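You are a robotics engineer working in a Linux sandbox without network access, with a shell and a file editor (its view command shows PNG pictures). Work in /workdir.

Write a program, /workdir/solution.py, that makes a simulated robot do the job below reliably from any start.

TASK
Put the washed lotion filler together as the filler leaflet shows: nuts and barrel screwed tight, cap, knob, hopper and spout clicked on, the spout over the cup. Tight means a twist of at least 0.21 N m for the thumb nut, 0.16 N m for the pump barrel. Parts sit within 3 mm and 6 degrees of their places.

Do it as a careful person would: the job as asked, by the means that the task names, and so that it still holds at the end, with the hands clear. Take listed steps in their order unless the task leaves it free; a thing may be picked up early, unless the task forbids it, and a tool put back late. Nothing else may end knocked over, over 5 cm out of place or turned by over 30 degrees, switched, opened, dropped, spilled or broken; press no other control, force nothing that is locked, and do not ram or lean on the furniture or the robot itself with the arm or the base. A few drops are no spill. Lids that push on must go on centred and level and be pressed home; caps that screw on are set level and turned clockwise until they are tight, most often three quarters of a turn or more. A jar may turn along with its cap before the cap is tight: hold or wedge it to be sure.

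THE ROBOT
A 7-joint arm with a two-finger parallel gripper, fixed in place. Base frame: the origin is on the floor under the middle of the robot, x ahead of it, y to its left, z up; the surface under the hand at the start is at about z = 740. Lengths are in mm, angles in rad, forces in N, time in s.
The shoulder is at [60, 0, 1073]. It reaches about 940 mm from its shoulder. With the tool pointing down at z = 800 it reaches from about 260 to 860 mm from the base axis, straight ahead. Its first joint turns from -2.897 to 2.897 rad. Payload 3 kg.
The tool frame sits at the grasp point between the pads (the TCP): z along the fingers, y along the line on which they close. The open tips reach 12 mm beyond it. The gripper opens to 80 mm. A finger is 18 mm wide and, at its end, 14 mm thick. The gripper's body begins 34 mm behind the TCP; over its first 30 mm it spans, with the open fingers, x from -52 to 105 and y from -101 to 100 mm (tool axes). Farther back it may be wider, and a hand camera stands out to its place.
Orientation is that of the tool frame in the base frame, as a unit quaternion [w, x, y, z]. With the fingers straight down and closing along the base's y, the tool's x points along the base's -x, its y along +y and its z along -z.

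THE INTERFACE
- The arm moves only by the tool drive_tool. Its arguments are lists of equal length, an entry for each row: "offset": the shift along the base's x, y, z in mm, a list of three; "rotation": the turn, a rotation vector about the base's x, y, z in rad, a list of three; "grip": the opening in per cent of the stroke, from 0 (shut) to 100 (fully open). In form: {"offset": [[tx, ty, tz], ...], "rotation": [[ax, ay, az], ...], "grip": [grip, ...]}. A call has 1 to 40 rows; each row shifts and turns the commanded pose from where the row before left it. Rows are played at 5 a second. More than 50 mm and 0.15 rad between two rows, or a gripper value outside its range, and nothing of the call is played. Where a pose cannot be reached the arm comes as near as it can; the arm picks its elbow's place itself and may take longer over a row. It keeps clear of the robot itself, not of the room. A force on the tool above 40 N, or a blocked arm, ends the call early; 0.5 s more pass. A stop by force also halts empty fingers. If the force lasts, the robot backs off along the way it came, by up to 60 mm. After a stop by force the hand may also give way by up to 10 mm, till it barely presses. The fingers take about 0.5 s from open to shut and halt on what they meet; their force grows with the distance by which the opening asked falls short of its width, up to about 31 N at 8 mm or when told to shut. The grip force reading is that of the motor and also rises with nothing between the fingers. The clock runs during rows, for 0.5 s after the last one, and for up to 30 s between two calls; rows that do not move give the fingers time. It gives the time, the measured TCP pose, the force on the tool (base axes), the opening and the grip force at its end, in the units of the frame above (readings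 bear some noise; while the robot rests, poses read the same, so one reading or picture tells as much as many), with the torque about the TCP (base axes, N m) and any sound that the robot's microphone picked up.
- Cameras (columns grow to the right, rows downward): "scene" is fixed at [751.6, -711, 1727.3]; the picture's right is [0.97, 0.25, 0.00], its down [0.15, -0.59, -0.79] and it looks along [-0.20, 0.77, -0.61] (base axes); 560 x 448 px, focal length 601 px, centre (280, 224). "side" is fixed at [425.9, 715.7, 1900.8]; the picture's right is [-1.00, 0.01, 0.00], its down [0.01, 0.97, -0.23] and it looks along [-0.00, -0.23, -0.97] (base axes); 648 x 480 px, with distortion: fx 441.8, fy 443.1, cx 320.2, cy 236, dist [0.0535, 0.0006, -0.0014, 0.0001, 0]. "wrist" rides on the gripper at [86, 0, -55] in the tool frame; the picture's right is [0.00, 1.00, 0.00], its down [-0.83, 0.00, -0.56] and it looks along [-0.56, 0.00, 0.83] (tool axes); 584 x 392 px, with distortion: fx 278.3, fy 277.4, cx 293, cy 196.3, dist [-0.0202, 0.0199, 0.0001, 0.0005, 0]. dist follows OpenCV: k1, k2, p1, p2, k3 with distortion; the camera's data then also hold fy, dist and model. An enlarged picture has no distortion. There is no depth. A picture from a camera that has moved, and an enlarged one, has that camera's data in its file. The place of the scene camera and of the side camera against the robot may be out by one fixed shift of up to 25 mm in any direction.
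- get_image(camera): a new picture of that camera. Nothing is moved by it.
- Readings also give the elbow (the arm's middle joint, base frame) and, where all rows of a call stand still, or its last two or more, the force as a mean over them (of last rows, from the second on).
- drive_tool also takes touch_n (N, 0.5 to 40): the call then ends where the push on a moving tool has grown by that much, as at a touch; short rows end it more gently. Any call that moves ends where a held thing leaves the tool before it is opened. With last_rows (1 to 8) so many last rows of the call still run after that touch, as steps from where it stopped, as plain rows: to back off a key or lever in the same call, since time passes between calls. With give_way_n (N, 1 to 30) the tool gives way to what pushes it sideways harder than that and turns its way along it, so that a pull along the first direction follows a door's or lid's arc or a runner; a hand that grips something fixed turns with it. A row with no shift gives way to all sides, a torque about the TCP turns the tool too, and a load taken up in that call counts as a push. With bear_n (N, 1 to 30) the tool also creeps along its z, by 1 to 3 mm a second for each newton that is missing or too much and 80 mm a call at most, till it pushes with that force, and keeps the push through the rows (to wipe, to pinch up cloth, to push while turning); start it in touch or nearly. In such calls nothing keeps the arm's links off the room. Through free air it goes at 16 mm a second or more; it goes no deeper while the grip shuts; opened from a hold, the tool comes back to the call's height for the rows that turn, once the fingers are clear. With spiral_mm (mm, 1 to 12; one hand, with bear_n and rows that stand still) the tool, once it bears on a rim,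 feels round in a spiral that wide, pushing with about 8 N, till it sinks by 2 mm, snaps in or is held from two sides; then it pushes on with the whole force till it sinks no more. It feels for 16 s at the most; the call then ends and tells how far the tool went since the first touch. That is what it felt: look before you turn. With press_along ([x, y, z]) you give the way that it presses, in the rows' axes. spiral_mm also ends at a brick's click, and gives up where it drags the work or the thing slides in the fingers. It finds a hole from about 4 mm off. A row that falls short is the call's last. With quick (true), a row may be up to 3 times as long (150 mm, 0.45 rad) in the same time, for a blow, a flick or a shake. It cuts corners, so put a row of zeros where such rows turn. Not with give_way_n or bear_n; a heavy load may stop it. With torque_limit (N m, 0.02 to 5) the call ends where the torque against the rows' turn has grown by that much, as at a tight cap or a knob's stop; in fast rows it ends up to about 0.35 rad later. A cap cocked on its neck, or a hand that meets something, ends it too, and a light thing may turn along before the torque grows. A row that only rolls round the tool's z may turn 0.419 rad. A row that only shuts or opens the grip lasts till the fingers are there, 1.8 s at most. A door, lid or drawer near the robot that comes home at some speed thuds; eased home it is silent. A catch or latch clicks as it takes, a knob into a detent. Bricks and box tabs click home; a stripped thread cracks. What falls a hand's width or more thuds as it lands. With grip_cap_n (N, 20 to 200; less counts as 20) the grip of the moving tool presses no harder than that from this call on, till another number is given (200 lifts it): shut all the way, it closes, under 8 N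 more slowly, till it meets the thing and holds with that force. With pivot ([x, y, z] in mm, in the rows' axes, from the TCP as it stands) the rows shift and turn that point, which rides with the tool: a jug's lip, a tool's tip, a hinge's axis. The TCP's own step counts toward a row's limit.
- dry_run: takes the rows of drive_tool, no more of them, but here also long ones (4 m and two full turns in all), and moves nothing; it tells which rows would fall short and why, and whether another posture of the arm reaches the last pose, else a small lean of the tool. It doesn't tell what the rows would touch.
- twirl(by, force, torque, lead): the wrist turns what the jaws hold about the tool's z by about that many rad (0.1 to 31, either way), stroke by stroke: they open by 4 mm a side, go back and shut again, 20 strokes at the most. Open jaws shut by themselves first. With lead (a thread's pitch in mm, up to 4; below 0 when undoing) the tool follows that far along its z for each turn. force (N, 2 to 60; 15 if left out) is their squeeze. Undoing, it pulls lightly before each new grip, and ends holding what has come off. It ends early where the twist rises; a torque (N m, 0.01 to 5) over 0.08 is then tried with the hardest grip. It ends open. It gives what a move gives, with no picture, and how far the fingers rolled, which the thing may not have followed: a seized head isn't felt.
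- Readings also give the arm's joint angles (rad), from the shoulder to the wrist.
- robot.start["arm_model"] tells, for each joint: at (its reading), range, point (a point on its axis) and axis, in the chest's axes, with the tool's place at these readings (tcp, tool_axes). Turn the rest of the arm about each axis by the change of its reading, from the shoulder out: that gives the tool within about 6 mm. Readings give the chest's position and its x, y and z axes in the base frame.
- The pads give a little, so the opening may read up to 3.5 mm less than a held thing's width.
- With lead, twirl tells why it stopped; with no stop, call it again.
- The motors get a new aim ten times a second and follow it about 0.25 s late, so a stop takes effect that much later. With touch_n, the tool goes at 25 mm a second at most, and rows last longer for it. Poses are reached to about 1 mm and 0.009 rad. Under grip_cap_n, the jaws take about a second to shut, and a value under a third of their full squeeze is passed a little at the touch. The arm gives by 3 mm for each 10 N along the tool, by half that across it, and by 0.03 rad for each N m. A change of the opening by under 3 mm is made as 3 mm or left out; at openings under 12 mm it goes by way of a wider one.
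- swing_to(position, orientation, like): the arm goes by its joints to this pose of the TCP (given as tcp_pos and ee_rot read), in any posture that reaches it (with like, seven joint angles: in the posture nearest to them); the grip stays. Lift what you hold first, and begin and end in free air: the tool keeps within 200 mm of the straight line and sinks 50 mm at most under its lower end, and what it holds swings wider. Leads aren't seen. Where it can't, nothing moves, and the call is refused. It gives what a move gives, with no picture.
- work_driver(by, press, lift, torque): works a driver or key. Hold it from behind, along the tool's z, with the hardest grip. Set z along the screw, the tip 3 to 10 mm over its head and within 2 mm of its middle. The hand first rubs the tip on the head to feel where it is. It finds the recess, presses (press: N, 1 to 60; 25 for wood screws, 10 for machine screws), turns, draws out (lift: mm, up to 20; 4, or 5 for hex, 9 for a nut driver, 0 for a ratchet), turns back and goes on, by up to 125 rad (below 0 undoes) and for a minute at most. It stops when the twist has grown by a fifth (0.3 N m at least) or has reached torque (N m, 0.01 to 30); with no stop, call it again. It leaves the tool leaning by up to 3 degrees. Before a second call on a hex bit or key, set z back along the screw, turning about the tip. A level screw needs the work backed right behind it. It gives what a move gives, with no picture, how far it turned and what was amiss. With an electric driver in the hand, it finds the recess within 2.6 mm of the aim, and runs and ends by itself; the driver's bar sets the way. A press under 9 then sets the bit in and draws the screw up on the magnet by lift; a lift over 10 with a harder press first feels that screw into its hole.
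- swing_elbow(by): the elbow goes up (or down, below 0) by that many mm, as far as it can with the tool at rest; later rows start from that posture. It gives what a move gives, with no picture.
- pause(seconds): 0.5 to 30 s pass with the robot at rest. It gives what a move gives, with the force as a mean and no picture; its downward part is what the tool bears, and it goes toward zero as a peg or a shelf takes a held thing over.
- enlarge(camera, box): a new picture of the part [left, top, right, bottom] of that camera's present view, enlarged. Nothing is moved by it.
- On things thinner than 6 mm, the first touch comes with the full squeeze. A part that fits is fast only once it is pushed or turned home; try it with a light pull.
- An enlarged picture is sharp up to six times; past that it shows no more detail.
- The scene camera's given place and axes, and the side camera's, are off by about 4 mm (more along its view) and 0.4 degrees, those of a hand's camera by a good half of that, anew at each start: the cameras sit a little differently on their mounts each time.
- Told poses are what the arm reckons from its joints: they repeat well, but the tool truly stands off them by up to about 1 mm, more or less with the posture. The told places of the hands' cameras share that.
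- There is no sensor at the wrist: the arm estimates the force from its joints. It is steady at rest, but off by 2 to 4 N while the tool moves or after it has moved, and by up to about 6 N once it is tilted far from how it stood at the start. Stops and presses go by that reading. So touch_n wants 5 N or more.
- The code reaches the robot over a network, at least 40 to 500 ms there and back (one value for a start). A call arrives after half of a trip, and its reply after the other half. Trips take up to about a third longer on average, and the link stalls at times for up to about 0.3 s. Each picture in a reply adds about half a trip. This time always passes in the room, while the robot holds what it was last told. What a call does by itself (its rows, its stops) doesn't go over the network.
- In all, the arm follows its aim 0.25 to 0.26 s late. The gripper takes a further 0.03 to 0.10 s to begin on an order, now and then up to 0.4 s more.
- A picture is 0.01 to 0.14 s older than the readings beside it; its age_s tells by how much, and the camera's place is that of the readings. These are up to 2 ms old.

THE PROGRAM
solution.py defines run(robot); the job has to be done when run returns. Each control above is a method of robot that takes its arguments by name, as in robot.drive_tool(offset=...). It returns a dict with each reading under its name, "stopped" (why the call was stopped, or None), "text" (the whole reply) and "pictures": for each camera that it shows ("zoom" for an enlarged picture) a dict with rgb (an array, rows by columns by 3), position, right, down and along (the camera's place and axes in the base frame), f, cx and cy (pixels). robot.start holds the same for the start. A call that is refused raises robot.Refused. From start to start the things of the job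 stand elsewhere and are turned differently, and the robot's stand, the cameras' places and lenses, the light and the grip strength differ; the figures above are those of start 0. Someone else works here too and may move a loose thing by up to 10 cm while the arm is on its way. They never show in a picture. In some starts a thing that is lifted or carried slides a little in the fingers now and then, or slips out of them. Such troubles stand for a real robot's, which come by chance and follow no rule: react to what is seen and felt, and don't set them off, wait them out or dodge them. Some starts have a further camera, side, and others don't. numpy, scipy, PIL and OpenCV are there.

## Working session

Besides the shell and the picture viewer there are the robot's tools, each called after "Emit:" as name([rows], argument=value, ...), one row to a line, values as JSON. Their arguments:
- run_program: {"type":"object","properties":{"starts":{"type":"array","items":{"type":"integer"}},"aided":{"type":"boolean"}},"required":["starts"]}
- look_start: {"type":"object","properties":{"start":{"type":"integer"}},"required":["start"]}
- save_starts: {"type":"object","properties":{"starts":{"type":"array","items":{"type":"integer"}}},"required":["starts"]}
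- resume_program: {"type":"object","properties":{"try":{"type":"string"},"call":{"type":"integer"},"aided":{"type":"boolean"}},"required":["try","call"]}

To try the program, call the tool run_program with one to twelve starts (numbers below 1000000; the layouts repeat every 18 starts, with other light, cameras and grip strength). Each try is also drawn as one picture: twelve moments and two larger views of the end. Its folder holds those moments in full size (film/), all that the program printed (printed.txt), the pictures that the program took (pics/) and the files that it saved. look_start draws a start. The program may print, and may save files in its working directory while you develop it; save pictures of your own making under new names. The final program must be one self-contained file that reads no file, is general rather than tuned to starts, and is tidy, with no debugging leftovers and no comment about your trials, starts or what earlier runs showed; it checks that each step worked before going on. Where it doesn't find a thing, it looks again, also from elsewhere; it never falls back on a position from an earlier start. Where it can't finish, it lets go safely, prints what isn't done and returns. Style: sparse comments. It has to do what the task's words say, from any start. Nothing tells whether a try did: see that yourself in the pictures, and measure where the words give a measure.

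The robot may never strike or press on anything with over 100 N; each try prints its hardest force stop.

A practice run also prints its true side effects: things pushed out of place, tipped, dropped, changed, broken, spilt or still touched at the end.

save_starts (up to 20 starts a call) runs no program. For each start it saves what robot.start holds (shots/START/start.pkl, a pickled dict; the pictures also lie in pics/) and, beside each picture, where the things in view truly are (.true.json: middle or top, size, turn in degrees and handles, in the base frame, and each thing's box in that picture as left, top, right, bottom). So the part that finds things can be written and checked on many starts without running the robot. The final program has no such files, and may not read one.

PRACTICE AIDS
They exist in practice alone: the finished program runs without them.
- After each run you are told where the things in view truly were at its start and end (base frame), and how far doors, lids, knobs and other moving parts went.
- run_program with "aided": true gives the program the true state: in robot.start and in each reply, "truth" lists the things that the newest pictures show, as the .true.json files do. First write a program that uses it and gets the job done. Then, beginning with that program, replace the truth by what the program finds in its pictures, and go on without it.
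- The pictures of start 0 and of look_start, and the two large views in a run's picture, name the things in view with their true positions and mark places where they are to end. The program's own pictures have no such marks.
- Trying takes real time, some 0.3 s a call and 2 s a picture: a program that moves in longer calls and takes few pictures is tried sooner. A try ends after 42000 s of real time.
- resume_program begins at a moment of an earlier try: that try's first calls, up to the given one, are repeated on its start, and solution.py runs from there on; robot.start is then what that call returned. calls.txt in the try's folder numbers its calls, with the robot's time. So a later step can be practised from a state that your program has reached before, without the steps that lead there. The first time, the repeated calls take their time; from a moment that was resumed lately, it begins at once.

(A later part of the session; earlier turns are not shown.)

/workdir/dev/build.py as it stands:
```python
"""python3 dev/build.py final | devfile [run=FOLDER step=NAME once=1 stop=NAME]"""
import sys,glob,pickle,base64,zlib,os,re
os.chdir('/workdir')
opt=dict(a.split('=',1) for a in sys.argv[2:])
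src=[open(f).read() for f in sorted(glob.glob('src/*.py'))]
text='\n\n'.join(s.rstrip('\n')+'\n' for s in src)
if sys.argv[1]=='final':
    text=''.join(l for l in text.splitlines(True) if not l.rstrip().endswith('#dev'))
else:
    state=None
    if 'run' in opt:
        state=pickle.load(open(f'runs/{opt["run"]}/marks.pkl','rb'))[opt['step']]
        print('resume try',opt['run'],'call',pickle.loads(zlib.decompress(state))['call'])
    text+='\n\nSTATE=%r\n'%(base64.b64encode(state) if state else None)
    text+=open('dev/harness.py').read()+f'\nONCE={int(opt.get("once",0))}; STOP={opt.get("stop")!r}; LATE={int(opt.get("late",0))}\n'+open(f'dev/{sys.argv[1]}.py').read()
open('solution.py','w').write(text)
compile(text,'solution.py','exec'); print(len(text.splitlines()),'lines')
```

```bash
cd /workdir; awk -F'[[ ]' '$2>=752 && $2<=850' runs/070_start285/log.txt | grep -v -E "travel|trim" | cut -c1-170 | head -50; echo; awk -F'[[ ]' '$2>=130 && $2<=345' runs/070_start240/log.txt | grep -E "survey|examine|!!|truth nut" | cut -c1-200 | head -30; echo; grep -B4 -A2 "40 N\|above 40\|force on the tool" runs/070_start242/log.txt | cut -c1-230 | head -14
```

```text
[754 2046s]   in hand spout [-0.06  0.03  0.16] [ 0.04  0.09 -0.26] score 0.89 seen 0.85
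[757 2053s]   sink gap -0.65 off [1.16 0.8 ] [ 0.1 -0.7  8. ]
[761 2059s]   confirm spout [ 0.02 -0.65  0.52] [ 2.75  0.13 -0.73] score 0.94 seen 1.00
[761 2059s]    truth spout [417.0, 60.0, 826.0] [788.0, 864.0] yaw -179.0 tilt 5 
[768 2083s]    > drive_tool {'touch_n': 6} | ft_force: [-0.7, -4.0, 4.0] opening: 11.8 stopped in row 7: the force on the tool changed by as much as was asked; the comman
[768 2083s]   tips touch 1.7 [ 0.08  0.84 -0.54]
[773 2090s]    > drive_tool {} | ft_force: [0.4, -3.4, 14.3] mean force: [0.47, -3.45, 14.31] opening: 12.0 heard: snap
[773 2090s]   pressed 1.5 [ 0.61  0.52 11.32] snap
[777 2096s]   confirm spout [-0.47  0.46 -0.38] [-0.7  -0.11 -3.75] score 0.93 seen 0.84
[777 2096s]    truth spout [419.0, 58.0, 827.0] [793.0, 861.0] yaw 178.0 tilt 0 
[777 2096s]   base 0.45 -> 0.69 [-0.27  1.5  -0.03] 0.01
[777 2096s]   confirm spout [-0.06  0.22 -1.02] [-0.14 -0.1  -3.79] score 0.94 seen 0.84
[777 2096s]    truth spout [419.0, 58.0, 827.0] [793.0, 861.0] yaw 178.0 tilt 0 
[777 2096s] !! spout: the spout is not home
[804 2140s]   base 0.71 -> 0.78 [ 0.43 -1.1  -0.19] -0.13
[804 2140s]   tray [ 502.22 -247.23  740.19] z[  0.   0. 100.] yaw-90.0 0.95
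[804 2140s]   tray [502.39 372.68 740.21] z[  0.   0. 100.] yaw-87.2 0.96
[804 2140s] survey: stray [] missing []
[814 2168s]    identify 0.00:0.76 0.00:0.76 0.03:0.58 0.00:0.76 2.83:0.26 2.83:0.26 2.83:0.27
[814 2168s]   examine spout [416.93  23.88 793.54] 3 views: [417.3   23.85 794.49] z[ -0.36   0.31 100.  ] yaw178.1 score 0.76 seen 0.98
[814 2168s]    truth spout [419.0, 58.0, 827.0] [793.0, 861.0] yaw 178.0 tilt 0 
[814 2168s]   confirm spout [-0.34  0.61  0.93] [-0.05  0.03 -3.57] score 0.76 seen 0.98
[814 2168s]    truth spout [419.0, 58.0, 827.0] [793.0, 861.0] yaw 178.0 tilt 0 
[814 2168s] == mark hopper cpu 182
[816 2205s] plan hopper merit 0.82 seat (array([  0.  ,   0.  , 103.55]), 0.2, [12.0, 12.0], [0.82])
[818 2208s]   sight hopper [ 613.34 -156.03  744.12] z[  0.   0. 100.] yaw-7.4 moved [ 0.54 -1.52 -0.88] score 0.94 seen 1.00
[820 2212s]   sight hopper [ 613.32 -156.01  744.26] z[  0.   0. 100.] yaw-7.4 moved [-0.03  0.02  0.14] score 0.90 seen 1.00
[825 2222s]   gripped hopper 58.1 34.8 off [-1.05 -0.48  1.15] [-0.38 -2.16  3.59]
[827 2224s]   in hand hopper [ 0.18 -0.02 -0.63] [0.1  0.44 0.02] score 0.93 seen 0.88
[831 2230s]   target cover [36. 11. 50.] [ 21. -69.  20.] moved [ 0.88 -0.57 -0.71] yaw -178.17 score 0.89 seen 0.23
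[835 2241s]   in hand hopper [-0.02 -0.02  0.05] [-0.02  0.03 -0.  ] score 0.79 seen 0.88
[839 2249s]    > drive_tool {'touch_n': 7} | ft_force: [-0.2, 0.6, 2.6] opening: 58.1 stopped in row 5: the force on the tool changed by as much as was asked; the command
[839 2249s]   sink gap -0.55 off [0.32 0.09] [-0.2  0.6  2.6]
[847 2261s]    > drive_tool {} | ft_force: [0.3, 0.6, 18.9] mean force: [0.35, 0.73, 19.04] opening: 58.1 heard: snap
[847 2261s]   pressed 1.1 [ 0.55  0.07 16.61] snap

[136 251s] !! gasket: the gasket slipped out of the fingers
[164 288s] survey: stray ['gasket', 'nut 2'] missing [] gasket [493.76 463.34 755.18] z[19.14  4.77 98.04] yaw85.4 nut 2 [530.53 155.38 766.48] z[ 79.12  56.85 -22.55] yaw-81.7
[171 320s]   examine nut 2 [530.53 155.38 766.48] 3 views: [525.21 148.76 755.11] z[60.3  44.97 65.89] yaw50.2 score 0.26 seen 1.00
[171 320s]    truth nut [455.0, 480.0, 755.0] [743.0, 766.0] yaw -84.0 tilt 10 
[171 320s]    truth nut [470.0, 390.0, 753.0] [745.0, 762.0] yaw 103.0 tilt 0 
[179 342s]   examine nut 2 [337.19 356.01 740.  ] 3 views: [327.   362.99 744.34] z[75.1  -4.31 65.89] yaw-16.8 score 0.30 seen 1.00
[179 342s]    truth nut [455.0, 480.0, 755.0] [743.0, 766.0] yaw -84.0 tilt 10 
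[179 342s]    truth nut [470.0, 390.0, 753.0] [745.0, 762.0] yaw 103.0 tilt 0 
[187 366s]   examine nut 2 [ 421.24 -221.91  760.74] 3 views: [ 411.   -220.32  754.45] z[ -0.71 -86.86  49.55] yaw-126.0 score 0.39 seen 0.99
[187 366s]    truth nut [455.0, 480.0, 755.0] [743.0, 766.0] yaw -84.0 tilt 10 
[187 366s]    truth nut [470.0, 390.0, 753.0] [745.0, 762.0] yaw 103.0 tilt 0 
[195 389s]   examine nut 2 [438.71 385.53 762.  ] 3 views: [447.75 382.95 763.76] z[ 12.09 -94.87 -29.23] yaw155.3 score 0.54 seen 0.81
[195 389s]    truth nut [455.0, 480.0, 755.0] [743.0, 766.0] yaw -84.0 tilt 10 
[195 389s]    truth nut [470.0, 390.0, 753.0] [745.0, 762.0] yaw 103.0 tilt 0 
[202 408s]   examine gasket [493.76 463.34 755.18] 3 views: [494.55 463.39 756.87] z[20.18  4.48 97.84] yaw85.4 score 0.94 seen 0.97
[279 546s]    truth nut [407.0, 176.0, 809.0] [800.0, 817.0] yaw -115.0 tilt 0 
[279 546s]    truth nut [470.0, 390.0, 753.0] [745.0, 762.0] yaw 103.0 tilt 0 
[304 661s]    truth nut [407.0, 176.0, 806.0] [797.0, 814.0] yaw 39.0 tilt 0 
[304 661s]    truth nut [470.0, 390.0, 753.0] [745.0, 762.0] yaw 103.0 tilt 0 
[304 661s] !! nut 2: the nut 2 is not to be seen
[332 699s] survey: stray ['nut 2'] missing [] nut 2 [469.19 390.24 745.  ] z[  0.   0. 100.] yaw-16.0
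[339 721s]   examine nut 2 [469.19 390.24 745.  ] 3 views: [470.2  390.32 744.74] z[ -0.   0. 100.] yaw-179.3 score 0.85 seen 1.00
[339 721s]    truth nut [407.0, 176.0, 806.0] [797.0, 814.0] yaw 39.0 tilt 0 
[339 721s]    truth nut [470.0, 390.0, 753.0] [745.0, 762.0] yaw 103.0 tilt 0 

[52 117s]   in hand block [-0.06  0.01  0.07] [ 0.06  0.28 -0.01] score 0.97 seen 0.44
[53 119s]   trim [ 0.67 -1.07  0.  ] [0.26 0.55 0.44]
[54 121s]   trim [ 0.97 -0.07  0.  ] [0.45 0.94 0.34]
[55 122s]   trim [ 0.07 -0.07  0.  ] [0.97 2.04 0.05]
[56 125s]    > drive_tool {'touch_n': 7} | ft_force: [-0.5, -1.5, -0.9] opening: 49.9 stopped in row 8: the force on the tool changed by as much as was asked; the commanded pose now lies on the row's line, as far along as the tool
[56 125s]   sink gap 40.90 off [-0.21  0.11] [-0.5 -1.5 -0.9]
[58 129s]   sink gap -0.80 off [-0.21  0.11] [-2.1 -2.6  6. ]
--
[81 172s]   target block [16. 34. 20.] [-68. -24.  20.] moved [-0.39  0.1  -0.03] yaw 64.70 score 0.93 seen 0.19
[84 178s] travel [265.8  437.35 830.52] tops [870. 870.] miss [1.25 0.43] astray 9
[85 178s]   in hand valve 1 [ 0.05 -0.06 -0.03] [ 0.01 -0.09  0.  ] score 0.89 seen 0.67
[86 180s]   trim [0.12 0.21 0.  ] [4.17 1.92 0.  ]
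[88 184s]    > drive_tool {'touch_n': 7} | ft_force: [0.9, -1.6, 4.2] opening: 10.6 stopped in row 5: the force on the tool changed by as much as was asked; the commanded pose now lies on the row's line, as far along as the tool g
[88 184s]   sink gap -0.31 off [0.44 0.25] [ 0.9 -1.6  4.2]
```

```bash
cd /workdir; grep -n "   > " runs/070_start242/log.txt | grep -v "as much as was asked" | cut -c1-260; n=$(grep -n "   > " runs/070_start242/log.txt | grep -v -E "as much as was asked|twirl|snap|bear_n" | head -1 | cut -d: -f1); sed -n "$((n-10)),$((n+4))p" runs/070_start242/log.txt | cut -c1-240; grep -E "twirl rolled|nipped|truth nut|mark nut" runs/070_start242/log.txt | awk '/twirl/{l=$0;next}{if(l)print l;l="";print}' | cut -c1-130; grep -E "heard|mark" runs/070_start240/log.txt | sed 's/drive_tool.*heard/heard/' | cut -c1-80 | tail -16
```

```text
97:[143 284s]    > drive_tool {'touch_n': 7} | ft_force: [2.1, -1.7, 1.7] opening: 49.4 stopped in row 7: the force on the tool passed its limit at 40 N (the readings are from after the stop); the commanded pose is now the measured one
201:[295 838s]    > twirl {'by': np.float64(1.8000000000000016), 'force': 15, 'torque': 0.3, 'lead': 1.25} | ft_force: [1.5, -1.1, 2.4] mean force: [1.92, -1.1, 2.36] opening: 45.6 fingers rolled: 0.349 strokes: 2 stopped: the twist at the wrist rose to the to
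203:[298 849s]    > drive_tool {'torque_limit': 0.57} | ft_force: [1.6, -2.2, 2.0] opening: 28.6 stopped in row 23: the torque grew by the amount asked; the commanded pose is now the measured one
224:[331 1027s]    > twirl {'by': np.float64(1.9000000000000017), 'force': 15, 'torque': 0.3, 'lead': 1.25} | ft_force: [0.9, -2.1, 2.1] mean force: [1.14, -2.16, 1.89] opening: 45.8 fingers rolled: 0.297 strokes: 2 stopped: the twist at the wrist rose to the 
226:[334 1038s]    > drive_tool {'torque_limit': 0.57} | ft_force: [1.3, -1.7, 1.3] opening: 28.6 stopped in row 17: the torque grew by the amount asked; the commanded pose is now the measured one
263:[383 1198s]    > twirl {'by': np.float64(1.8000000000000016), 'force': 15, 'torque': 0.25, 'lead': 3.0} | ft_force: [0.2, -2.3, 2.7] mean force: [0.17, -2.25, 2.88] opening: 57.4 fingers rolled: 1.117 strokes: 3 stopped: the twist at the wrist rose to the 
265:[386 1206s]    > drive_tool {'torque_limit': 0.475} | ft_force: [2.3, -2.1, 2.6] opening: 37.9 stopped in row 3: the torque grew by the amount asked; the commanded pose is now the measured one
313:[452 1329s]    > drive_tool {} | ft_force: [3.2, -2.8, 17.2] mean force: [3.26, -2.86, 16.96] opening: 16.3 heard: snap
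354:[514 1444s]    > drive_tool {} | ft_force: [4.7, -0.4, 25.6] mean force: [4.17, -0.57, 25.14] opening: 31.9 heard: snap
456:[680 1793s]    > drive_tool {} | ft_force: [1.2, -3.2, 27.0] mean force: [1.04, -3.26, 27.12] opening: 23.0 heard: snap
479:[719 1863s]    > drive_tool {} | ft_force: [1.1, -1.3, 22.0] mean force: [1.49, -2.17, 22.03] opening: 57.1 heard: snap
[130 262s]   trim [-0.05 -0.73 -0.  ] [-4.67  5.37  1.17]
[131 264s]   trim [-0.45 -0.13 -0.  ] [-0.44  0.5   1.17]
[133 267s]   gripped gasket 49.4 42.0 off [ 0.47 -0.05  1.01] [ 0.78 -1.83  1.22]
[135 270s]   in hand gasket [-0.13 -0.08 -0.07] [ 0.05 -0.32 -0.16] score 0.95 seen 0.56
[136 274s] travel [186.57 450.58 875.66] tops [801. 876.] miss [1.29 0.67] astray 2
[138 277s] travel [327.1  383.87 875.66] tops [877. 876.] miss [0.74 0.44] astray 5
[139 277s]   target base [-104.  -37.   50.] [  37. -104.   50.] moved [ 0.02 -0.06 -0.01] yaw 64.76 score 0.81 seen 0.44
[140 280s] travel [290.19 487.39 845.65] tops [873. 846.] miss [1.36 0.45] astray 12
[141 280s]   in hand gasket [0.01 0.04 0.01] [0.1  0.02 0.01] score 0.97 seen 0.56
[142 282s]   trim [-0.25 -0.39  0.  ] [ 0.23  0.48 -4.6 ]
[143 284s]    > drive_tool {'touch_n': 7} | ft_force: [2.1, -1.7, 1.7] opening: 49.4 stopped in row 7: the force on the tool passed its limit at 40 N (the readings are from after the stop); the commanded pose is now the measured one
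[143 284s]   sink gap 6.07 off [-0.17  0.33] [ 2.1 -1.7  1.7]
[144 286s]   sink gap 0.47 off [0.13 0.33] [ 1. -1.  2.]
[148 292s]   confirm gasket [ 0.11 -0.26 -0.34] [0.04 0.04 0.05] score 0.99 seen 0.60
[148 292s]    truth gasket [289.0, 487.0, 781.0] [779.0, 783.0] yaw -115.0 tilt 0 
[171 337s] == mark nut 1 cpu 38
[198 390s]    truth nut [246.0, 396.0, 809.0] [800.0, 817.0] yaw 80.0 tilt 0 
[198 390s]    truth nut [255.0, 609.0, 751.0] [736.0, 766.0] yaw -172.0 tilt 19 
[219 506s]   twirl rolled 17.1 dq7 1.70 [ 0.18 -1.05 -3.36] 2
[222 513s]    truth nut [246.0, 396.0, 806.0] [797.0, 814.0] yaw 178.0 tilt 0 
[222 513s]    truth nut [255.0, 609.0, 751.0] [736.0, 766.0] yaw -172.0 tilt 19 
[222 513s] == mark nut 2 cpu 41
[249 561s]    truth nut [246.0, 396.0, 806.0] [797.0, 814.0] yaw 178.0 tilt 0 
[249 561s]    truth nut [331.0, 577.0, 809.0] [800.0, 817.0] yaw 124.0 tilt 0 
[295 838s]   twirl rolled 38.1 dq7 0.29 [-0.13 -0.11 -7.78] 2
[298 849s]   nipped 0.79 [0.19, 0.22, -0.19] 42.1
[301 853s]    truth nut [246.0, 396.0, 806.0] [797.0, 814.0] yaw 178.0 tilt 0 
[301 853s]    truth nut [331.0, 577.0, 801.0] [793.0, 810.0] yaw 88.0 tilt 0 
[301 853s] == mark nut 1b cpu 44
[331 1027s]   twirl rolled 23.1 dq7 0.28 [-0.43 -0.25 -4.27] 2
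[334 1038s]   nipped 0.59 [0.19, -0.16, 0.04] 39.5
[337 1042s]    truth nut [246.0, 396.0, 801.0] [793.0, 810.0] yaw -17.0 tilt 0 
[337 1042s]    truth nut [331.0, 577.0, 801.0] [793.0, 810.0] yaw 88.0 tilt 0 
[383 1198s]   twirl rolled 11.9 dq7 1.57 [ 0.18 -0.69 -5.26] 3
[386 1206s]   nipped 0.08 [0.2, 0.12, 0.01] 42.5
[414 1025s] == mark nut 1b cpu 108
[450 1202s] == mark barrel cpu 109
[550 1452s] == mark piston cpu 118
[574 1493s] == mark cap cpu 120
[609 1551s]    > heard: snap
[613 1556s] == mark collar cpu 123
[639 1602s] == mark knob cpu 125
[670 1652s]    > heard: snap
[675 1659s] == mark cup cpu 128
[704 1710s] == mark spout cpu 130
[798 1897s]    > heard: snap
[803 1904s] == mark hopper cpu 147
[833 1953s]    > heard: snap
[838 1960s] == mark lid cpu 149
[867 2029s]    > heard: pop
[871 2034s]    > heard: snap
```

```bash
cd /workdir; sed -n '/mark hopper/,$p' runs/070_start240/log.txt | cut -c1-260 | tail -36; grep -c "heard.*pop" runs/0[5-7]*/log.txt | grep -v ":0"
```

```text
[820 1937s] travel [440.74 202.66 927.66] tops [1048. 1048.] miss [1.45 0.21] astray 1
[821 1937s]   in hand hopper [-0.   -0.   -0.01] [ 0.06 -0.04  0.01] score 0.90 seen 0.83
[822 1939s]   trim [0.04 0.   0.  ] [-0.46 -0.69  0.  ]
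[824 1942s]    > drive_tool {'touch_n': 7} | ft_force: [-1.4, -0.9, 1.2] opening: 57.4 stopped in row 5: the force on the tool changed by as much as was asked; the commanded pose now lies on the row's line, as far along as the tool got
[824 1942s]   sink gap -0.13 off [0.09 0.54] [-1.4 -0.9  1.2]
[833 1953s]    > drive_tool {} | ft_force: [2.2, -1.1, 19.3] mean force: [1.98, -0.97, 19.37] opening: 57.4 heard: snap
[833 1953s]   pressed 1.4 [ 3.3  -0.08 18.7 ] snap
[838 1960s]   confirm hopper [-0.07 -0.06 -0.42] [-0.02  0.11  0.  ] score 0.97 seen 1.00
[838 1960s] == mark lid cpu 149
[838 1960s] plan lid merit 1.00 seat (array([ 0.,  0., 28.]), 0.0, [12.0, 12.0], [1.0])
[841 1975s] travel [558.33  -5.38 847.96] tops [985. 985.] miss [0.96 0.75] astray 2
[842 1975s]   sight lid [559.14  -5.63 744.51] z[  0.   0. 100.] yaw-19.6 moved [ 0.82 -0.25 -0.45] score 0.83 seen 1.00
[844 1978s]   sight lid [559.03  -5.62 744.66] z[  0.   0. 100.] yaw-19.6 moved [-0.11  0.01  0.15] score 0.82 seen 1.00
[845 1980s]   trim [ 0.5  -0.81  0.  ] [ 3.76 -6.16  0.  ]
[846 1982s]   trim [-0.1  -0.51 -0.  ] [-1.76  6.08  0.  ]
[847 1983s]   trim [-0.1  -0.21  0.  ] [ 3.92 -2.16  0.  ]
[849 1986s]   gripped lid 17.1 28.0 off [-0.07  0.39  0.08] [-1.63 -1.41 -0.03]
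[851 1989s]   in hand lid [ 0.27  0.03 -0.07] [-0.17 -0.82 -0.  ] score 0.82 seen 0.67
[852 1992s] travel [482.15 100.43 981.36] tops [825. 981.] miss [1.04 0.55] astray 7
[856 1997s] travel [400.87 304.86 981.36] tops [1000. 1000.] miss [1.02 0.39] astray 16
[857 1997s]   target hopper [  41. -102.   50.] [-41. 102.  50.] moved [ 0.2   0.97 -0.19] yaw 36.68 score 0.94 seen 0.87
[860 2004s] travel [441.72 203.62 951.16] tops [1011. 1011.] miss [0.59 0.47] astray 11
[861 2004s]   in hand lid [ 0.01 -0.04 -0.03] [-0.17  0.24 -0.  ] score 0.81 seen 0.67
[862 2006s]   trim [0.68 0.25 0.  ] [ 0.13 -3.02  0.  ]
[863 2008s]   trim [ 0.18 -0.45  0.  ] [ 0.13 -3.02  0.  ]
[864 2009s]    > drive_tool {'touch_n': 7} | ft_force: [-0.7, -1.8, 0.9] opening: 16.7 stopped in row 2: the force on the tool changed by as much as was asked; the commanded pose now lies on the row's line, as far along as the tool got
[864 2009s]   sink gap 5.34 off [0.14 0.45] [-0.7 -1.8  0.9]
[866 2012s]    > drive_tool {'touch_n': 12} | ft_force: [-3.7, -2.8, 1.8] opening: 16.7 stopped in row 5: the force on the tool changed by as much as was asked; the commanded pose now lies on the row's line, as far along as the tool got
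[866 2012s]   sink gap 3.54 off [-1.27 -0.67] [-3.7 -2.8  1.8]
[867 2029s]    > drive_tool {'bear_n': 9, 'spiral_mm': 3} | ft_force: [-2.2, 0.3, 9.8] mean force: [-0.73, -0.56, 7.96] opening: 17.1 the tool went since the first touch: [-0.4, -1.8, -4.0] heard: pop
[868 2030s]   sink gap -0.56 off [-1.23 -2.4 ] [-1.2 -1.1 16.6]
[871 2034s]    > drive_tool {} | ft_force: [-0.4, 2.0, 15.9] mean force: [-0.28, 2.2, 15.95] opening: 17.1 heard: snap
[871 2034s]   pressed 1.2 [ 0.88  3.16 -0.35] snap
[876 2041s]   confirm lid [-0.63 -0.37 -0.25] [-0.01 -0.02 -0.  ] score 0.84 seen 0.98
[876 2041s]    truth lid [440.0, 203.0, 911.0] [896.0, 926.0] yaw -56.0 tilt 0 
[879 2046s] travel [ 509.42  232.58 1080.  ] tops [1002. 1080.] miss [0.44 1.99] astray 9
runs/057_start151/log.txt:1
runs/063_start160/log.txt:1
runs/063_start161/log.txt:1
runs/063_start169/log.txt:1
runs/070_start240/log.txt:1
```

```bash
cd /workdir; python3 dev/build.py final; python3 dev/lint.py | grep -v "unused local"; grep -n -E "[^.]log\(|record\(|tell\(|#dev|truth|keep_view|show\(|LAG|ONCE|open\(|traceback" solution.py; cp solution.py old/final_071.py
```

```text
2243 lines
unused []
attrs never read set()
longest 136 comments 29
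614:# Ranges of log(red / green), log(blue / green) and brightness.
```

Emit:
run_program(starts=[245,246,247,248,303,250,251,252,253,254,255,256], aided=false)

```text
start 245: the program ran to its end; ended at 2194 s after 848 calls; force stops 0; side effects: none; picture: runs/071_start245/film.png
truly, at the start (base frame, mm): filler base middle [597.0, 113.0, 777.0], turned -92.0 degrees; valve block middle [655.0, 406.0, 759.0], turned -90.0 degrees; check valve middle [407.0, 524.0, 759.0], turned -67.0 degrees; check valve middle [422.0, 472.0, 759.0], turned 3.0 degrees; gasket middle [499.0, 406.0, 755.0], turned -90.0 degrees; port cover middle [577.0, 406.0, 766.0], turned -90.0 degrees; piston middle [563.0, -198.0, 812.0], turned -90.0 degrees; dose collar middle [505.0, -277.0, 753.0], turned 114.0 degrees; drip cup middle [455.0, -208.0, 756.0], turned 87.0 degrees; hopper lid middle [536.0, -104.0, 760.0], turned 143.0 degrees; thumb nut middle [425.0, 372.0, 753.0], turned -90.0 degrees; thumb nut middle [425.0, 306.0, 753.0], turned -90.0 degrees; pump barrel middle [663.0, -198.0, 792.0], turned -90.0 degrees; barrel cap middle [575.0, -283.0, 754.0], turned -30.0 degrees; plunger knob middle [453.0, -329.0, 758.0], turned 103.0 degrees; spout middle [636.0, -316.0, 756.0], turned -58.0 degrees
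truly, at the end (base frame, mm): filler base middle [597.0, 113.0, 777.0], turned -92.0 degrees; valve block middle [637.0, 111.0, 765.0], turned 88.0 degrees; check valve middle [635.0, 56.0, 777.0], turned -99.0 degrees; check valve middle [639.0, 166.0, 777.0], turned -21.0 degrees; gasket middle [637.0, 112.0, 781.0], turned -92.0 degrees; port cover middle [637.0, 111.0, 796.0], turned -92.0 degrees; piston middle [637.0, 111.0, 872.0], turned -64.0 degrees; dose collar middle [637.0, 111.0, 902.0], turned -179.0 degrees; drip cup middle [559.0, 60.0, 762.0], turned 128.0 degrees; hopper lid middle [639.0, 165.0, 911.0], turned 80.0 degrees; thumb nut middle [641.0, 211.0, 801.0], turned -129.0 degrees; thumb nut middle [633.0, 11.0, 801.0], turned 172.0 degrees; pump barrel middle [637.0, 111.0, 841.0], turned -32.0 degrees; barrel cap middle [637.0, 111.0, 885.0], turned 13.0 degrees; plunger knob middle [637.0, 111.0, 939.0], turned 156.0 degrees; spout middle [600.0, 58.0, 827.0], turned -92.0 degrees
nut 1: the nut 1 slipped out of the fingers

start 246: the program ran to its end; ended at 2131 s after 838 calls; force stops 1, the hardest at 146 N; side effects: none; picture: runs/071_start246/film.png
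truly, at the start (base frame, mm): filler base middle [297.0, 454.0, 777.0], turned -44.0 degrees; valve block middle [210.0, 777.0, 759.0], turned -48.0 degrees; check valve middle [-28.0, 699.0, 759.0], turned -48.0 degrees; check valve middle [-3.0, 646.0, 759.0], turned 122.0 degrees; gasket middle [93.0, 673.0, 755.0], turned -48.0 degrees; port cover middle [152.0, 725.0, 766.0], turned -48.0 degrees; piston middle [556.0, 251.0, 812.0], turned -45.0 degrees; dose collar middle [628.0, 161.0, 753.0], turned 176.0 degrees; drip cup middle [425.0, 208.0, 756.0], turned 46.0 degrees; hopper lid middle [486.0, 275.0, 760.0], turned 50.0 degrees; thumb nut middle [31.0, 596.0, 753.0], turned 112.0 degrees; thumb nut middle [86.0, 522.0, 754.0], turned -152.0 degrees; pump barrel middle [592.0, 301.0, 764.0], turned -173.0 degrees; barrel cap middle [479.0, 173.0, 754.0], turned -45.0 degrees; plunger knob middle [559.0, 168.0, 758.0], turned 172.0 degrees; spout middle [671.0, 234.0, 778.0], turned -45.0 degrees
truly, at the end (base frame, mm): filler base middle [294.0, 455.0, 777.0], turned -47.0 degrees; valve block middle [323.0, 482.0, 765.0], turned -48.0 degrees; check valve middle [286.0, 523.0, 777.0], turned -77.0 degrees; check valve middle [360.0, 441.0, 777.0], turned 110.0 degrees; gasket middle [323.0, 482.0, 781.0], turned -47.0 degrees; port cover middle [324.0, 482.0, 796.0], turned -47.0 degrees; piston middle [323.0, 482.0, 872.0], turned -21.0 degrees; dose collar middle [323.0, 482.0, 902.0], turned 144.0 degrees; drip cup middle [305.0, 391.0, 762.0], turned 19.0 degrees; hopper lid middle [286.0, 523.0, 911.0], turned 130.0 degrees; thumb nut middle [391.0, 408.0, 801.0], turned 105.0 degrees; thumb nut middle [255.0, 555.0, 801.0], turned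 123.0 degrees; pump barrel middle [324.0, 482.0, 841.0], turned -8.0 degrees; barrel cap middle [324.0, 482.0, 885.0], turned -5.0 degrees; plunger knob middle [323.0, 482.0, 939.0], turned -142.0 degrees; spout middle [336.0, 418.0, 827.0], turned -47.0 degrees
cap: the fingers met something beside the cap
cup: the cup slipped out of the fingers

start 247: the program ran to its end; ended at 2216 s after 935 calls; force stops 0; side effects: none; picture: runs/071_start247/film.png
truly, at the start (base frame, mm): filler base middle [402.0, 551.0, 777.0], turned 133.0 degrees; valve block middle [207.0, 776.0, 759.0], turned -44.0 degrees; check valve middle [-12.0, 680.0, 759.0], turned -124.0 degrees; check valve middle [22.0, 635.0, 759.0], turned -44.0 degrees; gasket middle [98.0, 664.0, 755.0], turned -44.0 degrees; port cover middle [107.0, 767.0, 765.0], turned -46.0 degrees; piston middle [573.0, 293.0, 812.0], turned -45.0 degrees; dose collar middle [548.0, 144.0, 753.0], turned 28.0 degrees; drip cup middle [431.0, 281.0, 756.0], turned -45.0 degrees; hopper lid middle [505.0, 355.0, 760.0], turned -45.0 degrees; thumb nut middle [71.0, 587.0, 753.0], turned -44.0 degrees; thumb nut middle [208.0, 553.0, 751.0], turned -102.0 degrees; pump barrel middle [593.0, 345.0, 764.0], turned 40.0 degrees; barrel cap middle [496.0, 216.0, 754.0], turned -45.0 degrees; plunger knob middle [696.0, 260.0, 758.0], turned 91.0 degrees; spout middle [659.0, 308.0, 754.0], turned -134.0 degrees
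truly, at the end (base frame, mm): filler base middle [402.0, 550.0, 777.0], turned 133.0 degrees; valve block middle [373.0, 523.0, 765.0], turned -46.0 degrees; check valve middle [334.0, 563.0, 777.0], turned -128.0 degrees; check valve middle [410.0, 483.0, 777.0], turned -101.0 degrees; gasket middle [373.0, 523.0, 781.0], turned -47.0 degrees; port cover middle [373.0, 523.0, 796.0], turned 133.0 degrees; piston middle [373.0, 523.0, 872.0], turned -14.0 degrees; dose collar middle [373.0, 523.0, 902.0], turned 124.0 degrees; drip cup middle [390.0, 614.0, 762.0], turned -43.0 degrees; hopper lid middle [411.0, 484.0, 911.0], turned -1.0 degrees; thumb nut middle [442.0, 450.0, 801.0], turned -163.0 degrees; thumb nut middle [304.0, 595.0, 801.0], turned -163.0 degrees; pump barrel middle [373.0, 523.0, 841.0], turned 168.0 degrees; barrel cap middle [373.0, 523.0, 885.0], turned 13.0 degrees; plunger knob middle [373.0, 523.0, 939.0], turned 131.0 degrees; spout middle [361.0, 587.0, 827.0], turned 133.0 degrees
valve 2: the valve 2 is not where it was
barrel: the barrel does not sit in its place

start 248: the program ran to its end; ended at 1736 s after 753 calls; force stops 0; side effects: none; picture: runs/071_start248/film.png
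truly, at the start (base frame, mm): filler base middle [337.0, 481.0, 777.0], turned -46.0 degrees; valve block middle [171.0, 774.0, 759.0], turned -43.0 degrees; check valve middle [-59.0, 675.0, 759.0], turned -43.0 degrees; check valve middle [-1.0, 609.0, 759.0], turned -152.0 degrees; gasket middle [65.0, 660.0, 755.0], turned -43.0 degrees; port cover middle [118.0, 717.0, 766.0], turned -43.0 degrees; piston middle [548.0, 253.0, 812.0], turned -43.0 degrees; dose collar middle [568.0, 196.0, 753.0], turned 145.0 degrees; drip cup middle [401.0, 219.0, 756.0], turned -85.0 degrees; hopper lid middle [497.0, 336.0, 760.0], turned 140.0 degrees; thumb nut middle [32.0, 546.0, 754.0], turned -133.0 degrees; thumb nut middle [153.0, 444.0, 748.0], turned -137.0 degrees; pump barrel middle [639.0, 304.0, 764.0], turned -165.0 degrees; barrel cap middle [473.0, 173.0, 754.0], turned -43.0 degrees; plunger knob middle [540.0, 156.0, 758.0], turned 108.0 degrees; spout middle [663.0, 240.0, 778.0], turned -43.0 degrees
truly, at the end (base frame, mm): filler base middle [337.0, 480.0, 777.0], turned -46.0 degrees; valve block middle [367.0, 508.0, 765.0], turned -46.0 degrees; check valve middle [405.0, 468.0, 777.0], turned -61.0 degrees; check valve middle [329.0, 547.0, 777.0], turned 178.0 degrees; gasket middle [366.0, 508.0, 781.0], turned -46.0 degrees; port cover middle [366.0, 508.0, 796.0], turned -46.0 degrees; piston middle [366.0, 508.0, 872.0], turned -16.0 degrees; dose collar middle [367.0, 508.0, 902.0], turned -166.0 degrees; drip cup middle [351.0, 417.0, 762.0], turned -57.0 degrees; hopper lid middle [329.0, 547.0, 911.0], turned 61.0 degrees; thumb nut middle [436.0, 436.0, 801.0], turned 166.0 degrees; thumb nut middle [297.0, 580.0, 801.0], turned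 -163.0 degrees; pump barrel middle [366.0, 508.0, 841.0], turned -5.0 degrees; barrel cap middle [366.0, 508.0, 885.0], turned -14.0 degrees; plunger knob middle [366.0, 508.0, 939.0], turned 149.0 degrees; spout middle [380.0, 445.0, 827.0], turned -46.0 degrees

start 303: the program ran to its end; ended at 2228 s after 848 calls; force stops 0; side effects: none; picture: runs/071_start303/film.png
truly, at the start (base frame, mm): filler base middle [472.0, 67.0, 777.0], turned -178.0 degrees; valve block middle [621.0, 379.0, 759.0], turned -87.0 degrees; check valve middle [382.0, 442.0, 759.0], turned 148.0 degrees; check valve middle [361.0, 394.0, 759.0], turned 54.0 degrees; gasket middle [466.0, 371.0, 755.0], turned -87.0 degrees; port cover middle [543.0, 375.0, 766.0], turned -87.0 degrees; piston middle [513.0, -248.0, 812.0], turned -90.0 degrees; dose collar middle [507.0, -304.0, 753.0], turned 15.0 degrees; drip cup middle [403.0, -156.0, 756.0], turned -90.0 degrees; hopper lid middle [508.0, -156.0, 760.0], turned -90.0 degrees; thumb nut middle [384.0, 323.0, 753.0], turned -148.0 degrees; thumb nut middle [430.0, 193.0, 748.0], turned -106.0 degrees; pump barrel middle [618.0, -259.0, 764.0], turned 139.0 degrees; barrel cap middle [395.0, -235.0, 754.0], turned -49.0 degrees; plunger knob middle [385.0, -352.0, 758.0], turned 109.0 degrees; spout middle [573.0, -349.0, 754.0], turned 123.0 degrees
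truly, at the end (base frame, mm): filler base middle [471.0, 68.0, 777.0], turned -178.0 degrees; valve block middle [473.0, 28.0, 765.0], turned -178.0 degrees; check valve middle [418.0, 26.0, 777.0], turned 97.0 degrees; check valve middle [527.0, 30.0, 777.0], turned 6.0 degrees; gasket middle [472.0, 28.0, 781.0], turned -178.0 degrees; port cover middle [473.0, 28.0, 796.0], turned -178.0 degrees; piston middle [473.0, 28.0, 872.0], turned -60.0 degrees; dose collar middle [473.0, 28.0, 902.0], turned 156.0 degrees; drip cup middle [415.0, 100.0, 762.0], turned 16.0 degrees; hopper lid middle [528.0, 30.0, 911.0], turned 93.0 degrees; thumb nut middle [373.0, 24.0, 801.0], turned 139.0 degrees; thumb nut middle [573.0, 31.0, 801.0], turned 165.0 degrees; pump barrel middle [473.0, 28.0, 841.0], turned -4.0 degrees; barrel cap middle [473.0, 28.0, 885.0], turned 21.0 degrees; plunger knob middle [473.0, 28.0, 939.0], turned 164.0 degrees; spout middle [417.0, 61.0, 827.0], turned -178.0 degrees
valve 1: the valve 1 is not where it was

start 250: the program ran to its end; ended at 1914 s after 783 calls; force stops 0; side effects: none; picture: runs/071_start250/film.png
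truly, at the start (base frame, mm): filler base middle [345.0, 492.0, 777.0], turned -55.0 degrees; valve block middle [156.0, 772.0, 759.0], turned -40.0 degrees; check valve middle [-68.0, 658.0, 759.0], turned -40.0 degrees; check valve middle [-2.0, 628.0, 759.0], turned -44.0 degrees; gasket middle [57.0, 652.0, 755.0], turned -40.0 degrees; port cover middle [106.0, 712.0, 766.0], turned -40.0 degrees; piston middle [538.0, 258.0, 812.0], turned -45.0 degrees; dose collar middle [514.0, 158.0, 753.0], turned 24.0 degrees; drip cup middle [395.0, 245.0, 756.0], turned -45.0 degrees; hopper lid middle [494.0, 333.0, 760.0], turned -144.0 degrees; thumb nut middle [36.0, 573.0, 753.0], turned -40.0 degrees; thumb nut middle [187.0, 439.0, 748.0], turned -176.0 degrees; pump barrel middle [595.0, 310.0, 764.0], turned -100.0 degrees; barrel cap middle [460.0, 180.0, 754.0], turned -45.0 degrees; plunger knob middle [536.0, 88.0, 758.0], turned 141.0 degrees; spout middle [641.0, 176.0, 752.0], turned -163.0 degrees
truly, at the end (base frame, mm): filler base middle [345.0, 492.0, 777.0], turned -55.0 degrees; valve block middle [378.0, 514.0, 765.0], turned -56.0 degrees; check valve middle [347.0, 560.0, 777.0], turned -71.0 degrees; check valve middle [409.0, 468.0, 777.0], turned -62.0 degrees; gasket middle [378.0, 514.0, 781.0], turned -55.0 degrees; port cover middle [378.0, 515.0, 796.0], turned -55.0 degrees; piston middle [378.0, 515.0, 872.0], turned -2.0 degrees; dose collar middle [378.0, 515.0, 902.0], turned -38.0 degrees; drip cup middle [347.0, 426.0, 762.0], turned -27.0 degrees; hopper lid middle [347.0, 560.0, 911.0], turned 121.0 degrees; thumb nut middle [435.0, 432.0, 801.0], turned -162.0 degrees; thumb nut middle [321.0, 597.0, 801.0], turned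 151.0 degrees; pump barrel middle [378.0, 515.0, 841.0], turned 141.0 degrees; barrel cap middle [378.0, 515.0, 885.0], turned 3.0 degrees; plunger knob middle [378.0, 515.0, 939.0], turned -164.0 degrees; spout middle [381.0, 450.0, 827.0], turned -55.0 degrees

start 251: the program ran to its end; ended at 2318 s after 925 calls; force stops 0; side effects: none; picture: runs/071_start251/film.png
truly, at the start (base frame, mm): filler base middle [306.0, 524.0, 777.0], turned -132.0 degrees; valve block middle [240.0, 812.0, 759.0], turned -57.0 degrees; check valve middle [-28.0, 768.0, 759.0], turned -23.0 degrees; check valve middle [28.0, 716.0, 759.0], turned -57.0 degrees; gasket middle [109.0, 728.0, 755.0], turned -57.0 degrees; port cover middle [174.0, 770.0, 766.0], turned -57.0 degrees; piston middle [538.0, 329.0, 812.0], turned -45.0 degrees; dose collar middle [564.0, 223.0, 753.0], turned -33.0 degrees; drip cup middle [395.0, 316.0, 756.0], turned -45.0 degrees; hopper lid middle [457.0, 371.0, 760.0], turned 127.0 degrees; thumb nut middle [65.0, 659.0, 753.0], turned -57.0 degrees; thumb nut middle [67.0, 606.0, 753.0], turned 31.0 degrees; pump barrel middle [615.0, 372.0, 764.0], turned -143.0 degrees; barrel cap middle [473.0, 238.0, 754.0], turned 24.0 degrees; plunger knob middle [525.0, 186.0, 758.0], turned -45.0 degrees; spout middle [687.0, 283.0, 752.0], turned -144.0 degrees
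truly, at the end (base frame, mm): filler base middle [306.0, 524.0, 777.0], turned -133.0 degrees; valve block middle [336.0, 497.0, 765.0], turned -133.0 degrees; check valve middle [373.0, 538.0, 777.0], turned 17.0 degrees; check valve middle [299.0, 457.0, 777.0], turned -84.0 degrees; gasket middle [336.0, 497.0, 781.0], turned -133.0 degrees; port cover middle [335.0, 498.0, 796.0], turned -133.0 degrees; piston middle [335.0, 498.0, 872.0], turned -16.0 degrees; dose collar middle [335.0, 498.0, 902.0], turned 14.0 degrees; drip cup middle [243.0, 507.0, 762.0], turned -116.0 degrees; hopper lid middle [372.0, 537.0, 911.0], turned 104.0 degrees; thumb nut middle [268.0, 423.0, 801.0], turned -120.0 degrees; thumb nut middle [403.0, 571.0, 801.0], turned 21.0 degrees; pump barrel middle [335.0, 498.0, 841.0], turned -162.0 degrees; barrel cap middle [335.0, 498.0, 885.0], turned 26.0 degrees; plunger knob middle [335.0, 498.0, 939.0], turned -11.0 degrees; spout middle [272.0, 480.0, 827.0], turned -131.0 degrees
valve 1: the valve 1 slipped out of the fingers
barrel: the barrel slipped out of the fingers
lid: the lid slipped out of the fingers

start 252: the program ran to its end; ended at 2094 s after 802 calls; force stops 0; side effects: none; picture: runs/071_start252/film.png
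truly, at the start (base frame, mm): filler base middle [361.0, 452.0, 777.0], turned -46.0 degrees; valve block middle [213.0, 739.0, 759.0], turned -45.0 degrees; check valve middle [-35.0, 633.0, 759.0], turned 179.0 degrees; check valve middle [46.0, 601.0, 759.0], turned 134.0 degrees; gasket middle [103.0, 629.0, 755.0], turned -45.0 degrees; port cover middle [158.0, 684.0, 766.0], turned -45.0 degrees; piston middle [576.0, 221.0, 812.0], turned -45.0 degrees; dose collar middle [602.0, 112.0, 753.0], turned -135.0 degrees; drip cup middle [415.0, 220.0, 756.0], turned -117.0 degrees; hopper lid middle [501.0, 309.0, 760.0], turned -5.0 degrees; thumb nut middle [74.0, 553.0, 753.0], turned -45.0 degrees; thumb nut middle [213.0, 385.0, 748.0], turned -146.0 degrees; pump barrel middle [647.0, 292.0, 792.0], turned -45.0 degrees; barrel cap middle [498.0, 143.0, 754.0], turned -45.0 degrees; plunger knob middle [534.0, 97.0, 758.0], turned 118.0 degrees; spout middle [657.0, 210.0, 754.0], turned 82.0 degrees
truly, at the end (base frame, mm): filler base middle [361.0, 451.0, 777.0], turned -46.0 degrees; valve block middle [390.0, 479.0, 765.0], turned -46.0 degrees; check valve middle [428.0, 440.0, 777.0], turned 130.0 degrees; check valve middle [351.0, 519.0, 777.0], turned 122.0 degrees; gasket middle [390.0, 479.0, 781.0], turned -46.0 degrees; port cover middle [389.0, 479.0, 796.0], turned -46.0 degrees; piston middle [388.0, 479.0, 872.0], turned -17.0 degrees; dose collar middle [388.0, 479.0, 902.0], turned -75.0 degrees; drip cup middle [374.0, 387.0, 762.0], turned -97.0 degrees; hopper lid middle [350.0, 518.0, 911.0], turned -88.0 degrees; thumb nut middle [320.0, 551.0, 801.0], turned -78.0 degrees; thumb nut middle [459.0, 407.0, 801.0], turned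 130.0 degrees; pump barrel middle [389.0, 479.0, 841.0], turned 22.0 degrees; barrel cap middle [389.0, 479.0, 885.0], turned 36.0 degrees; plunger knob middle [388.0, 479.0, 939.0], turned 169.0 degrees; spout middle [402.0, 415.0, 827.0], turned -46.0 degrees

start 253: the program ran to its end; ended at 2104 s after 930 calls; force stops 0; side effects: none; picture: runs/071_start253/film.png
truly, at the start (base frame, mm): filler base middle [340.0, 535.0, 777.0], turned -162.0 degrees; valve block middle [198.0, 810.0, 759.0], turned -54.0 degrees; check valve middle [-16.0, 746.0, 759.0], turned -96.0 degrees; check valve middle [-8.0, 701.0, 759.0], turned -54.0 degrees; gasket middle [72.0, 718.0, 755.0], turned -54.0 degrees; port cover middle [111.0, 787.0, 766.0], turned 117.0 degrees; piston middle [538.0, 329.0, 812.0], turned -45.0 degrees; dose collar middle [537.0, 243.0, 753.0], turned -168.0 degrees; drip cup middle [401.0, 303.0, 756.0], turned 138.0 degrees; hopper lid middle [448.0, 375.0, 760.0], turned 155.0 degrees; thumb nut middle [32.0, 646.0, 753.0], turned -54.0 degrees; thumb nut middle [87.0, 573.0, 753.0], turned -107.0 degrees; pump barrel middle [571.0, 379.0, 764.0], turned 53.0 degrees; barrel cap middle [460.0, 251.0, 754.0], turned -45.0 degrees; plunger knob middle [603.0, 325.0, 758.0], turned 132.0 degrees; spout middle [643.0, 288.0, 754.0], turned -145.0 degrees
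truly, at the end (base frame, mm): filler base middle [340.0, 535.0, 777.0], turned -163.0 degrees; valve block middle [351.0, 497.0, 765.0], turned 17.0 degrees; check valve middle [404.0, 514.0, 777.0], turned -149.0 degrees; check valve middle [298.0, 481.0, 777.0], turned -94.0 degrees; gasket middle [352.0, 497.0, 781.0], turned -163.0 degrees; port cover middle [351.0, 497.0, 796.0], turned -163.0 degrees; piston middle [351.0, 497.0, 872.0], turned -19.0 degrees; dose collar middle [351.0, 497.0, 902.0], turned -102.0 degrees; drip cup middle [278.0, 553.0, 762.0], turned -169.0 degrees; hopper lid middle [404.0, 513.0, 911.0], turned 144.0 degrees; thumb nut middle [448.0, 526.0, 801.0], turned -155.0 degrees; thumb nut middle [256.0, 467.0, 801.0], turned 152.0 degrees; pump barrel middle [351.0, 497.0, 841.0], turned -68.0 degrees; barrel cap middle [351.0, 497.0, 885.0], turned 0.0 degrees; plunger knob middle [351.0, 497.0, 939.0], turned -124.0 degrees; spout middle [289.0, 513.0, 827.0], turned -163.0 degrees
block: the block slipped out of the fingers
cap: the cap is not where it was

start 254: the program ran to its end; ended at 1725 s after 784 calls; force stops 0; side effects: none; picture: runs/071_start254/film.png
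truly, at the start (base frame, mm): filler base middle [336.0, 392.0, 777.0], turned -47.0 degrees; valve block middle [257.0, 763.0, 759.0], turned -45.0 degrees; check valve middle [-6.0, 670.0, 759.0], turned -50.0 degrees; check valve middle [90.0, 626.0, 759.0], turned 47.0 degrees; gasket middle [146.0, 653.0, 755.0], turned -45.0 degrees; port cover middle [202.0, 708.0, 766.0], turned -45.0 degrees; piston middle [609.0, 258.0, 812.0], turned -45.0 degrees; dose collar middle [631.0, 185.0, 753.0], turned 137.0 degrees; drip cup middle [452.0, 252.0, 756.0], turned -71.0 degrees; hopper lid middle [540.0, 320.0, 760.0], turned -45.0 degrees; thumb nut middle [129.0, 554.0, 753.0], turned -164.0 degrees; thumb nut middle [207.0, 492.0, 751.0], turned 56.0 degrees; pump barrel middle [672.0, 334.0, 764.0], turned 67.0 degrees; barrel cap middle [543.0, 148.0, 754.0], turned 76.0 degrees; plunger knob middle [620.0, 127.0, 758.0], turned -168.0 degrees; spout middle [708.0, 283.0, 754.0], turned -179.0 degrees
truly, at the end (base frame, mm): filler base middle [336.0, 392.0, 777.0], turned -47.0 degrees; valve block middle [365.0, 418.0, 765.0], turned -47.0 degrees; check valve middle [402.0, 379.0, 777.0], turned -71.0 degrees; check valve middle [327.0, 459.0, 777.0], turned 33.0 degrees; gasket middle [365.0, 419.0, 781.0], turned -47.0 degrees; port cover middle [364.0, 420.0, 796.0], turned -47.0 degrees; piston middle [364.0, 420.0, 872.0], turned -2.0 degrees; dose collar middle [364.0, 420.0, 902.0], turned 81.0 degrees; drip cup middle [349.0, 327.0, 762.0], turned 23.0 degrees; hopper lid middle [326.0, 459.0, 911.0], turned 26.0 degrees; thumb nut middle [297.0, 492.0, 801.0], turned 146.0 degrees; thumb nut middle [433.0, 346.0, 801.0], turned -90.0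 degrees; pump barrel middle [364.0, 420.0, 841.0], turned 9.0 degrees; barrel cap middle [364.0, 420.0, 885.0], turned 60.0 degrees; plunger knob middle [364.0, 420.0, 939.0], turned -116.0 degrees; spout middle [377.0, 356.0, 827.0], turned -47.0 degrees

start 255: the program ran to its end; ended at 1792 s after 875 calls; force stops 0; side effects: none; picture: runs/071_start255/film.png
truly, at the start (base frame, mm): filler base middle [405.0, 477.0, 777.0], turned -43.0 degrees; valve block middle [232.0, 771.0, 759.0], turned -45.0 degrees; check valve middle [9.0, 682.0, 759.0], turned 59.0 degrees; check valve middle [45.0, 633.0, 759.0], turned -45.0 degrees; gasket middle [122.0, 661.0, 755.0], turned -45.0 degrees; port cover middle [174.0, 732.0, 766.0], turned 137.0 degrees; piston middle [609.0, 258.0, 812.0], turned -45.0 degrees; dose collar middle [666.0, 165.0, 753.0], turned 88.0 degrees; drip cup middle [455.0, 251.0, 756.0], turned 57.0 degrees; hopper lid middle [540.0, 344.0, 760.0], turned 137.0 degrees; thumb nut middle [91.0, 611.0, 753.0], turned 120.0 degrees; thumb nut middle [250.0, 426.0, 748.0], turned -25.0 degrees; pump barrel middle [696.0, 281.0, 764.0], turned 47.0 degrees; barrel cap middle [531.0, 180.0, 754.0], turned -45.0 degrees; plunger knob middle [623.0, 135.0, 758.0], turned 25.0 degrees; spout middle [750.0, 225.0, 752.0], turned -151.0 degrees
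truly, at the end (base frame, mm): filler base middle [404.0, 476.0, 777.0], turned -42.0 degrees; valve block middle [431.0, 505.0, 765.0], turned -42.0 degrees; check valve middle [471.0, 468.0, 777.0], turned 52.0 degrees; check valve middle [390.0, 542.0, 777.0], turned -83.0 degrees; gasket middle [430.0, 505.0, 781.0], turned -42.0 degrees; port cover middle [430.0, 506.0, 808.0], turned -42.0 degrees; piston middle [609.0, 258.0, 812.0], turned -45.0 degrees; dose collar middle [666.0, 165.0, 753.0], turned 88.0 degrees; drip cup middle [455.0, 251.0, 756.0], turned 57.0 degrees; hopper lid middle [540.0, 344.0, 760.0], turned 137.0 degrees; thumb nut middle [96.0, 567.0, 753.0], turned 124.0 degrees; thumb nut middle [357.0, 573.0, 806.0], turned 107.0 degrees; pump barrel middle [696.0, 281.0, 764.0], turned 47.0 degrees; barrel cap middle [531.0, 180.0, 754.0], turned -45.0 degrees; plunger knob middle [623.0, 135.0, 758.0], turned 25.0 degrees; spout middle [750.0, 225.0, 752.0], turned -151.0 degrees
nut 2: the base is not where it was
nut 2: the base is not where it was
nut 2: the base is not where it was
nut 2: the base is not where it was
nut 2: the base is not where it was
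nut 2: the base is not where it was
nut 2: the base is not where it was
nut 2: the base is not where it was
nut 2: the base is not where it was
nut 2: the base is not where it was
Stopped: gave up on the nut 2. Not done: nut 2, nut 1, barrel, piston, cap, collar, knob, cup, spout, hopper, lid.

start 256: the program ran to its end; ended at 2028 s after 850 calls; force stops 0; side effects: none; picture: runs/071_start256/film.png
truly, at the start (base frame, mm): filler base middle [381.0, 467.0, 777.0], turned -53.0 degrees; valve block middle [221.0, 728.0, 759.0], turned -45.0 degrees; check valve middle [-31.0, 645.0, 759.0], turned 93.0 degrees; check valve middle [41.0, 604.0, 759.0], turned 143.0 degrees; gasket middle [111.0, 617.0, 755.0], turned -45.0 degrees; port cover middle [166.0, 672.0, 766.0], turned -45.0 degrees; piston middle [578.0, 225.0, 812.0], turned -46.0 degrees; dose collar middle [587.0, 128.0, 753.0], turned 145.0 degrees; drip cup middle [435.0, 214.0, 756.0], turned -46.0 degrees; hopper lid middle [510.0, 288.0, 760.0], turned -46.0 degrees; thumb nut middle [54.0, 536.0, 753.0], turned 14.0 degrees; thumb nut middle [220.0, 382.0, 748.0], turned 69.0 degrees; pump barrel middle [630.0, 256.0, 764.0], turned 104.0 degrees; barrel cap middle [500.0, 121.0, 754.0], turned 65.0 degrees; plunger knob middle [580.0, 65.0, 758.0], turned -46.0 degrees; spout middle [686.0, 158.0, 752.0], turned -95.0 degrees
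truly, at the end (base frame, mm): filler base middle [380.0, 466.0, 777.0], turned -53.0 degrees; valve block middle [411.0, 491.0, 765.0], turned -53.0 degrees; check valve middle [444.0, 447.0, 777.0], turned 25.0 degrees; check valve middle [378.0, 534.0, 777.0], turned 115.0 degrees; gasket middle [412.0, 490.0, 781.0], turned -53.0 degrees; port cover middle [412.0, 490.0, 796.0], turned -53.0 degrees; piston middle [412.0, 490.0, 872.0], turned -12.0 degrees; dose collar middle [412.0, 490.0, 902.0], turned 99.0 degrees; drip cup middle [386.0, 401.0, 762.0], turned -22.0 degrees; hopper lid middle [379.0, 534.0, 911.0], turned -125.0 degrees; thumb nut middle [473.0, 410.0, 801.0], turned -60.0 degrees; thumb nut middle [352.0, 570.0, 801.0], turned 42.0 degrees; pump barrel middle [412.0, 490.0, 841.0], turned -14.0 degrees; barrel cap middle [412.0, 490.0, 885.0], turned 121.0 degrees; plunger knob middle [412.0, 490.0, 939.0], turned -6.0 degrees; spout middle [417.0, 425.0, 827.0], turned -53.0 degrees
```

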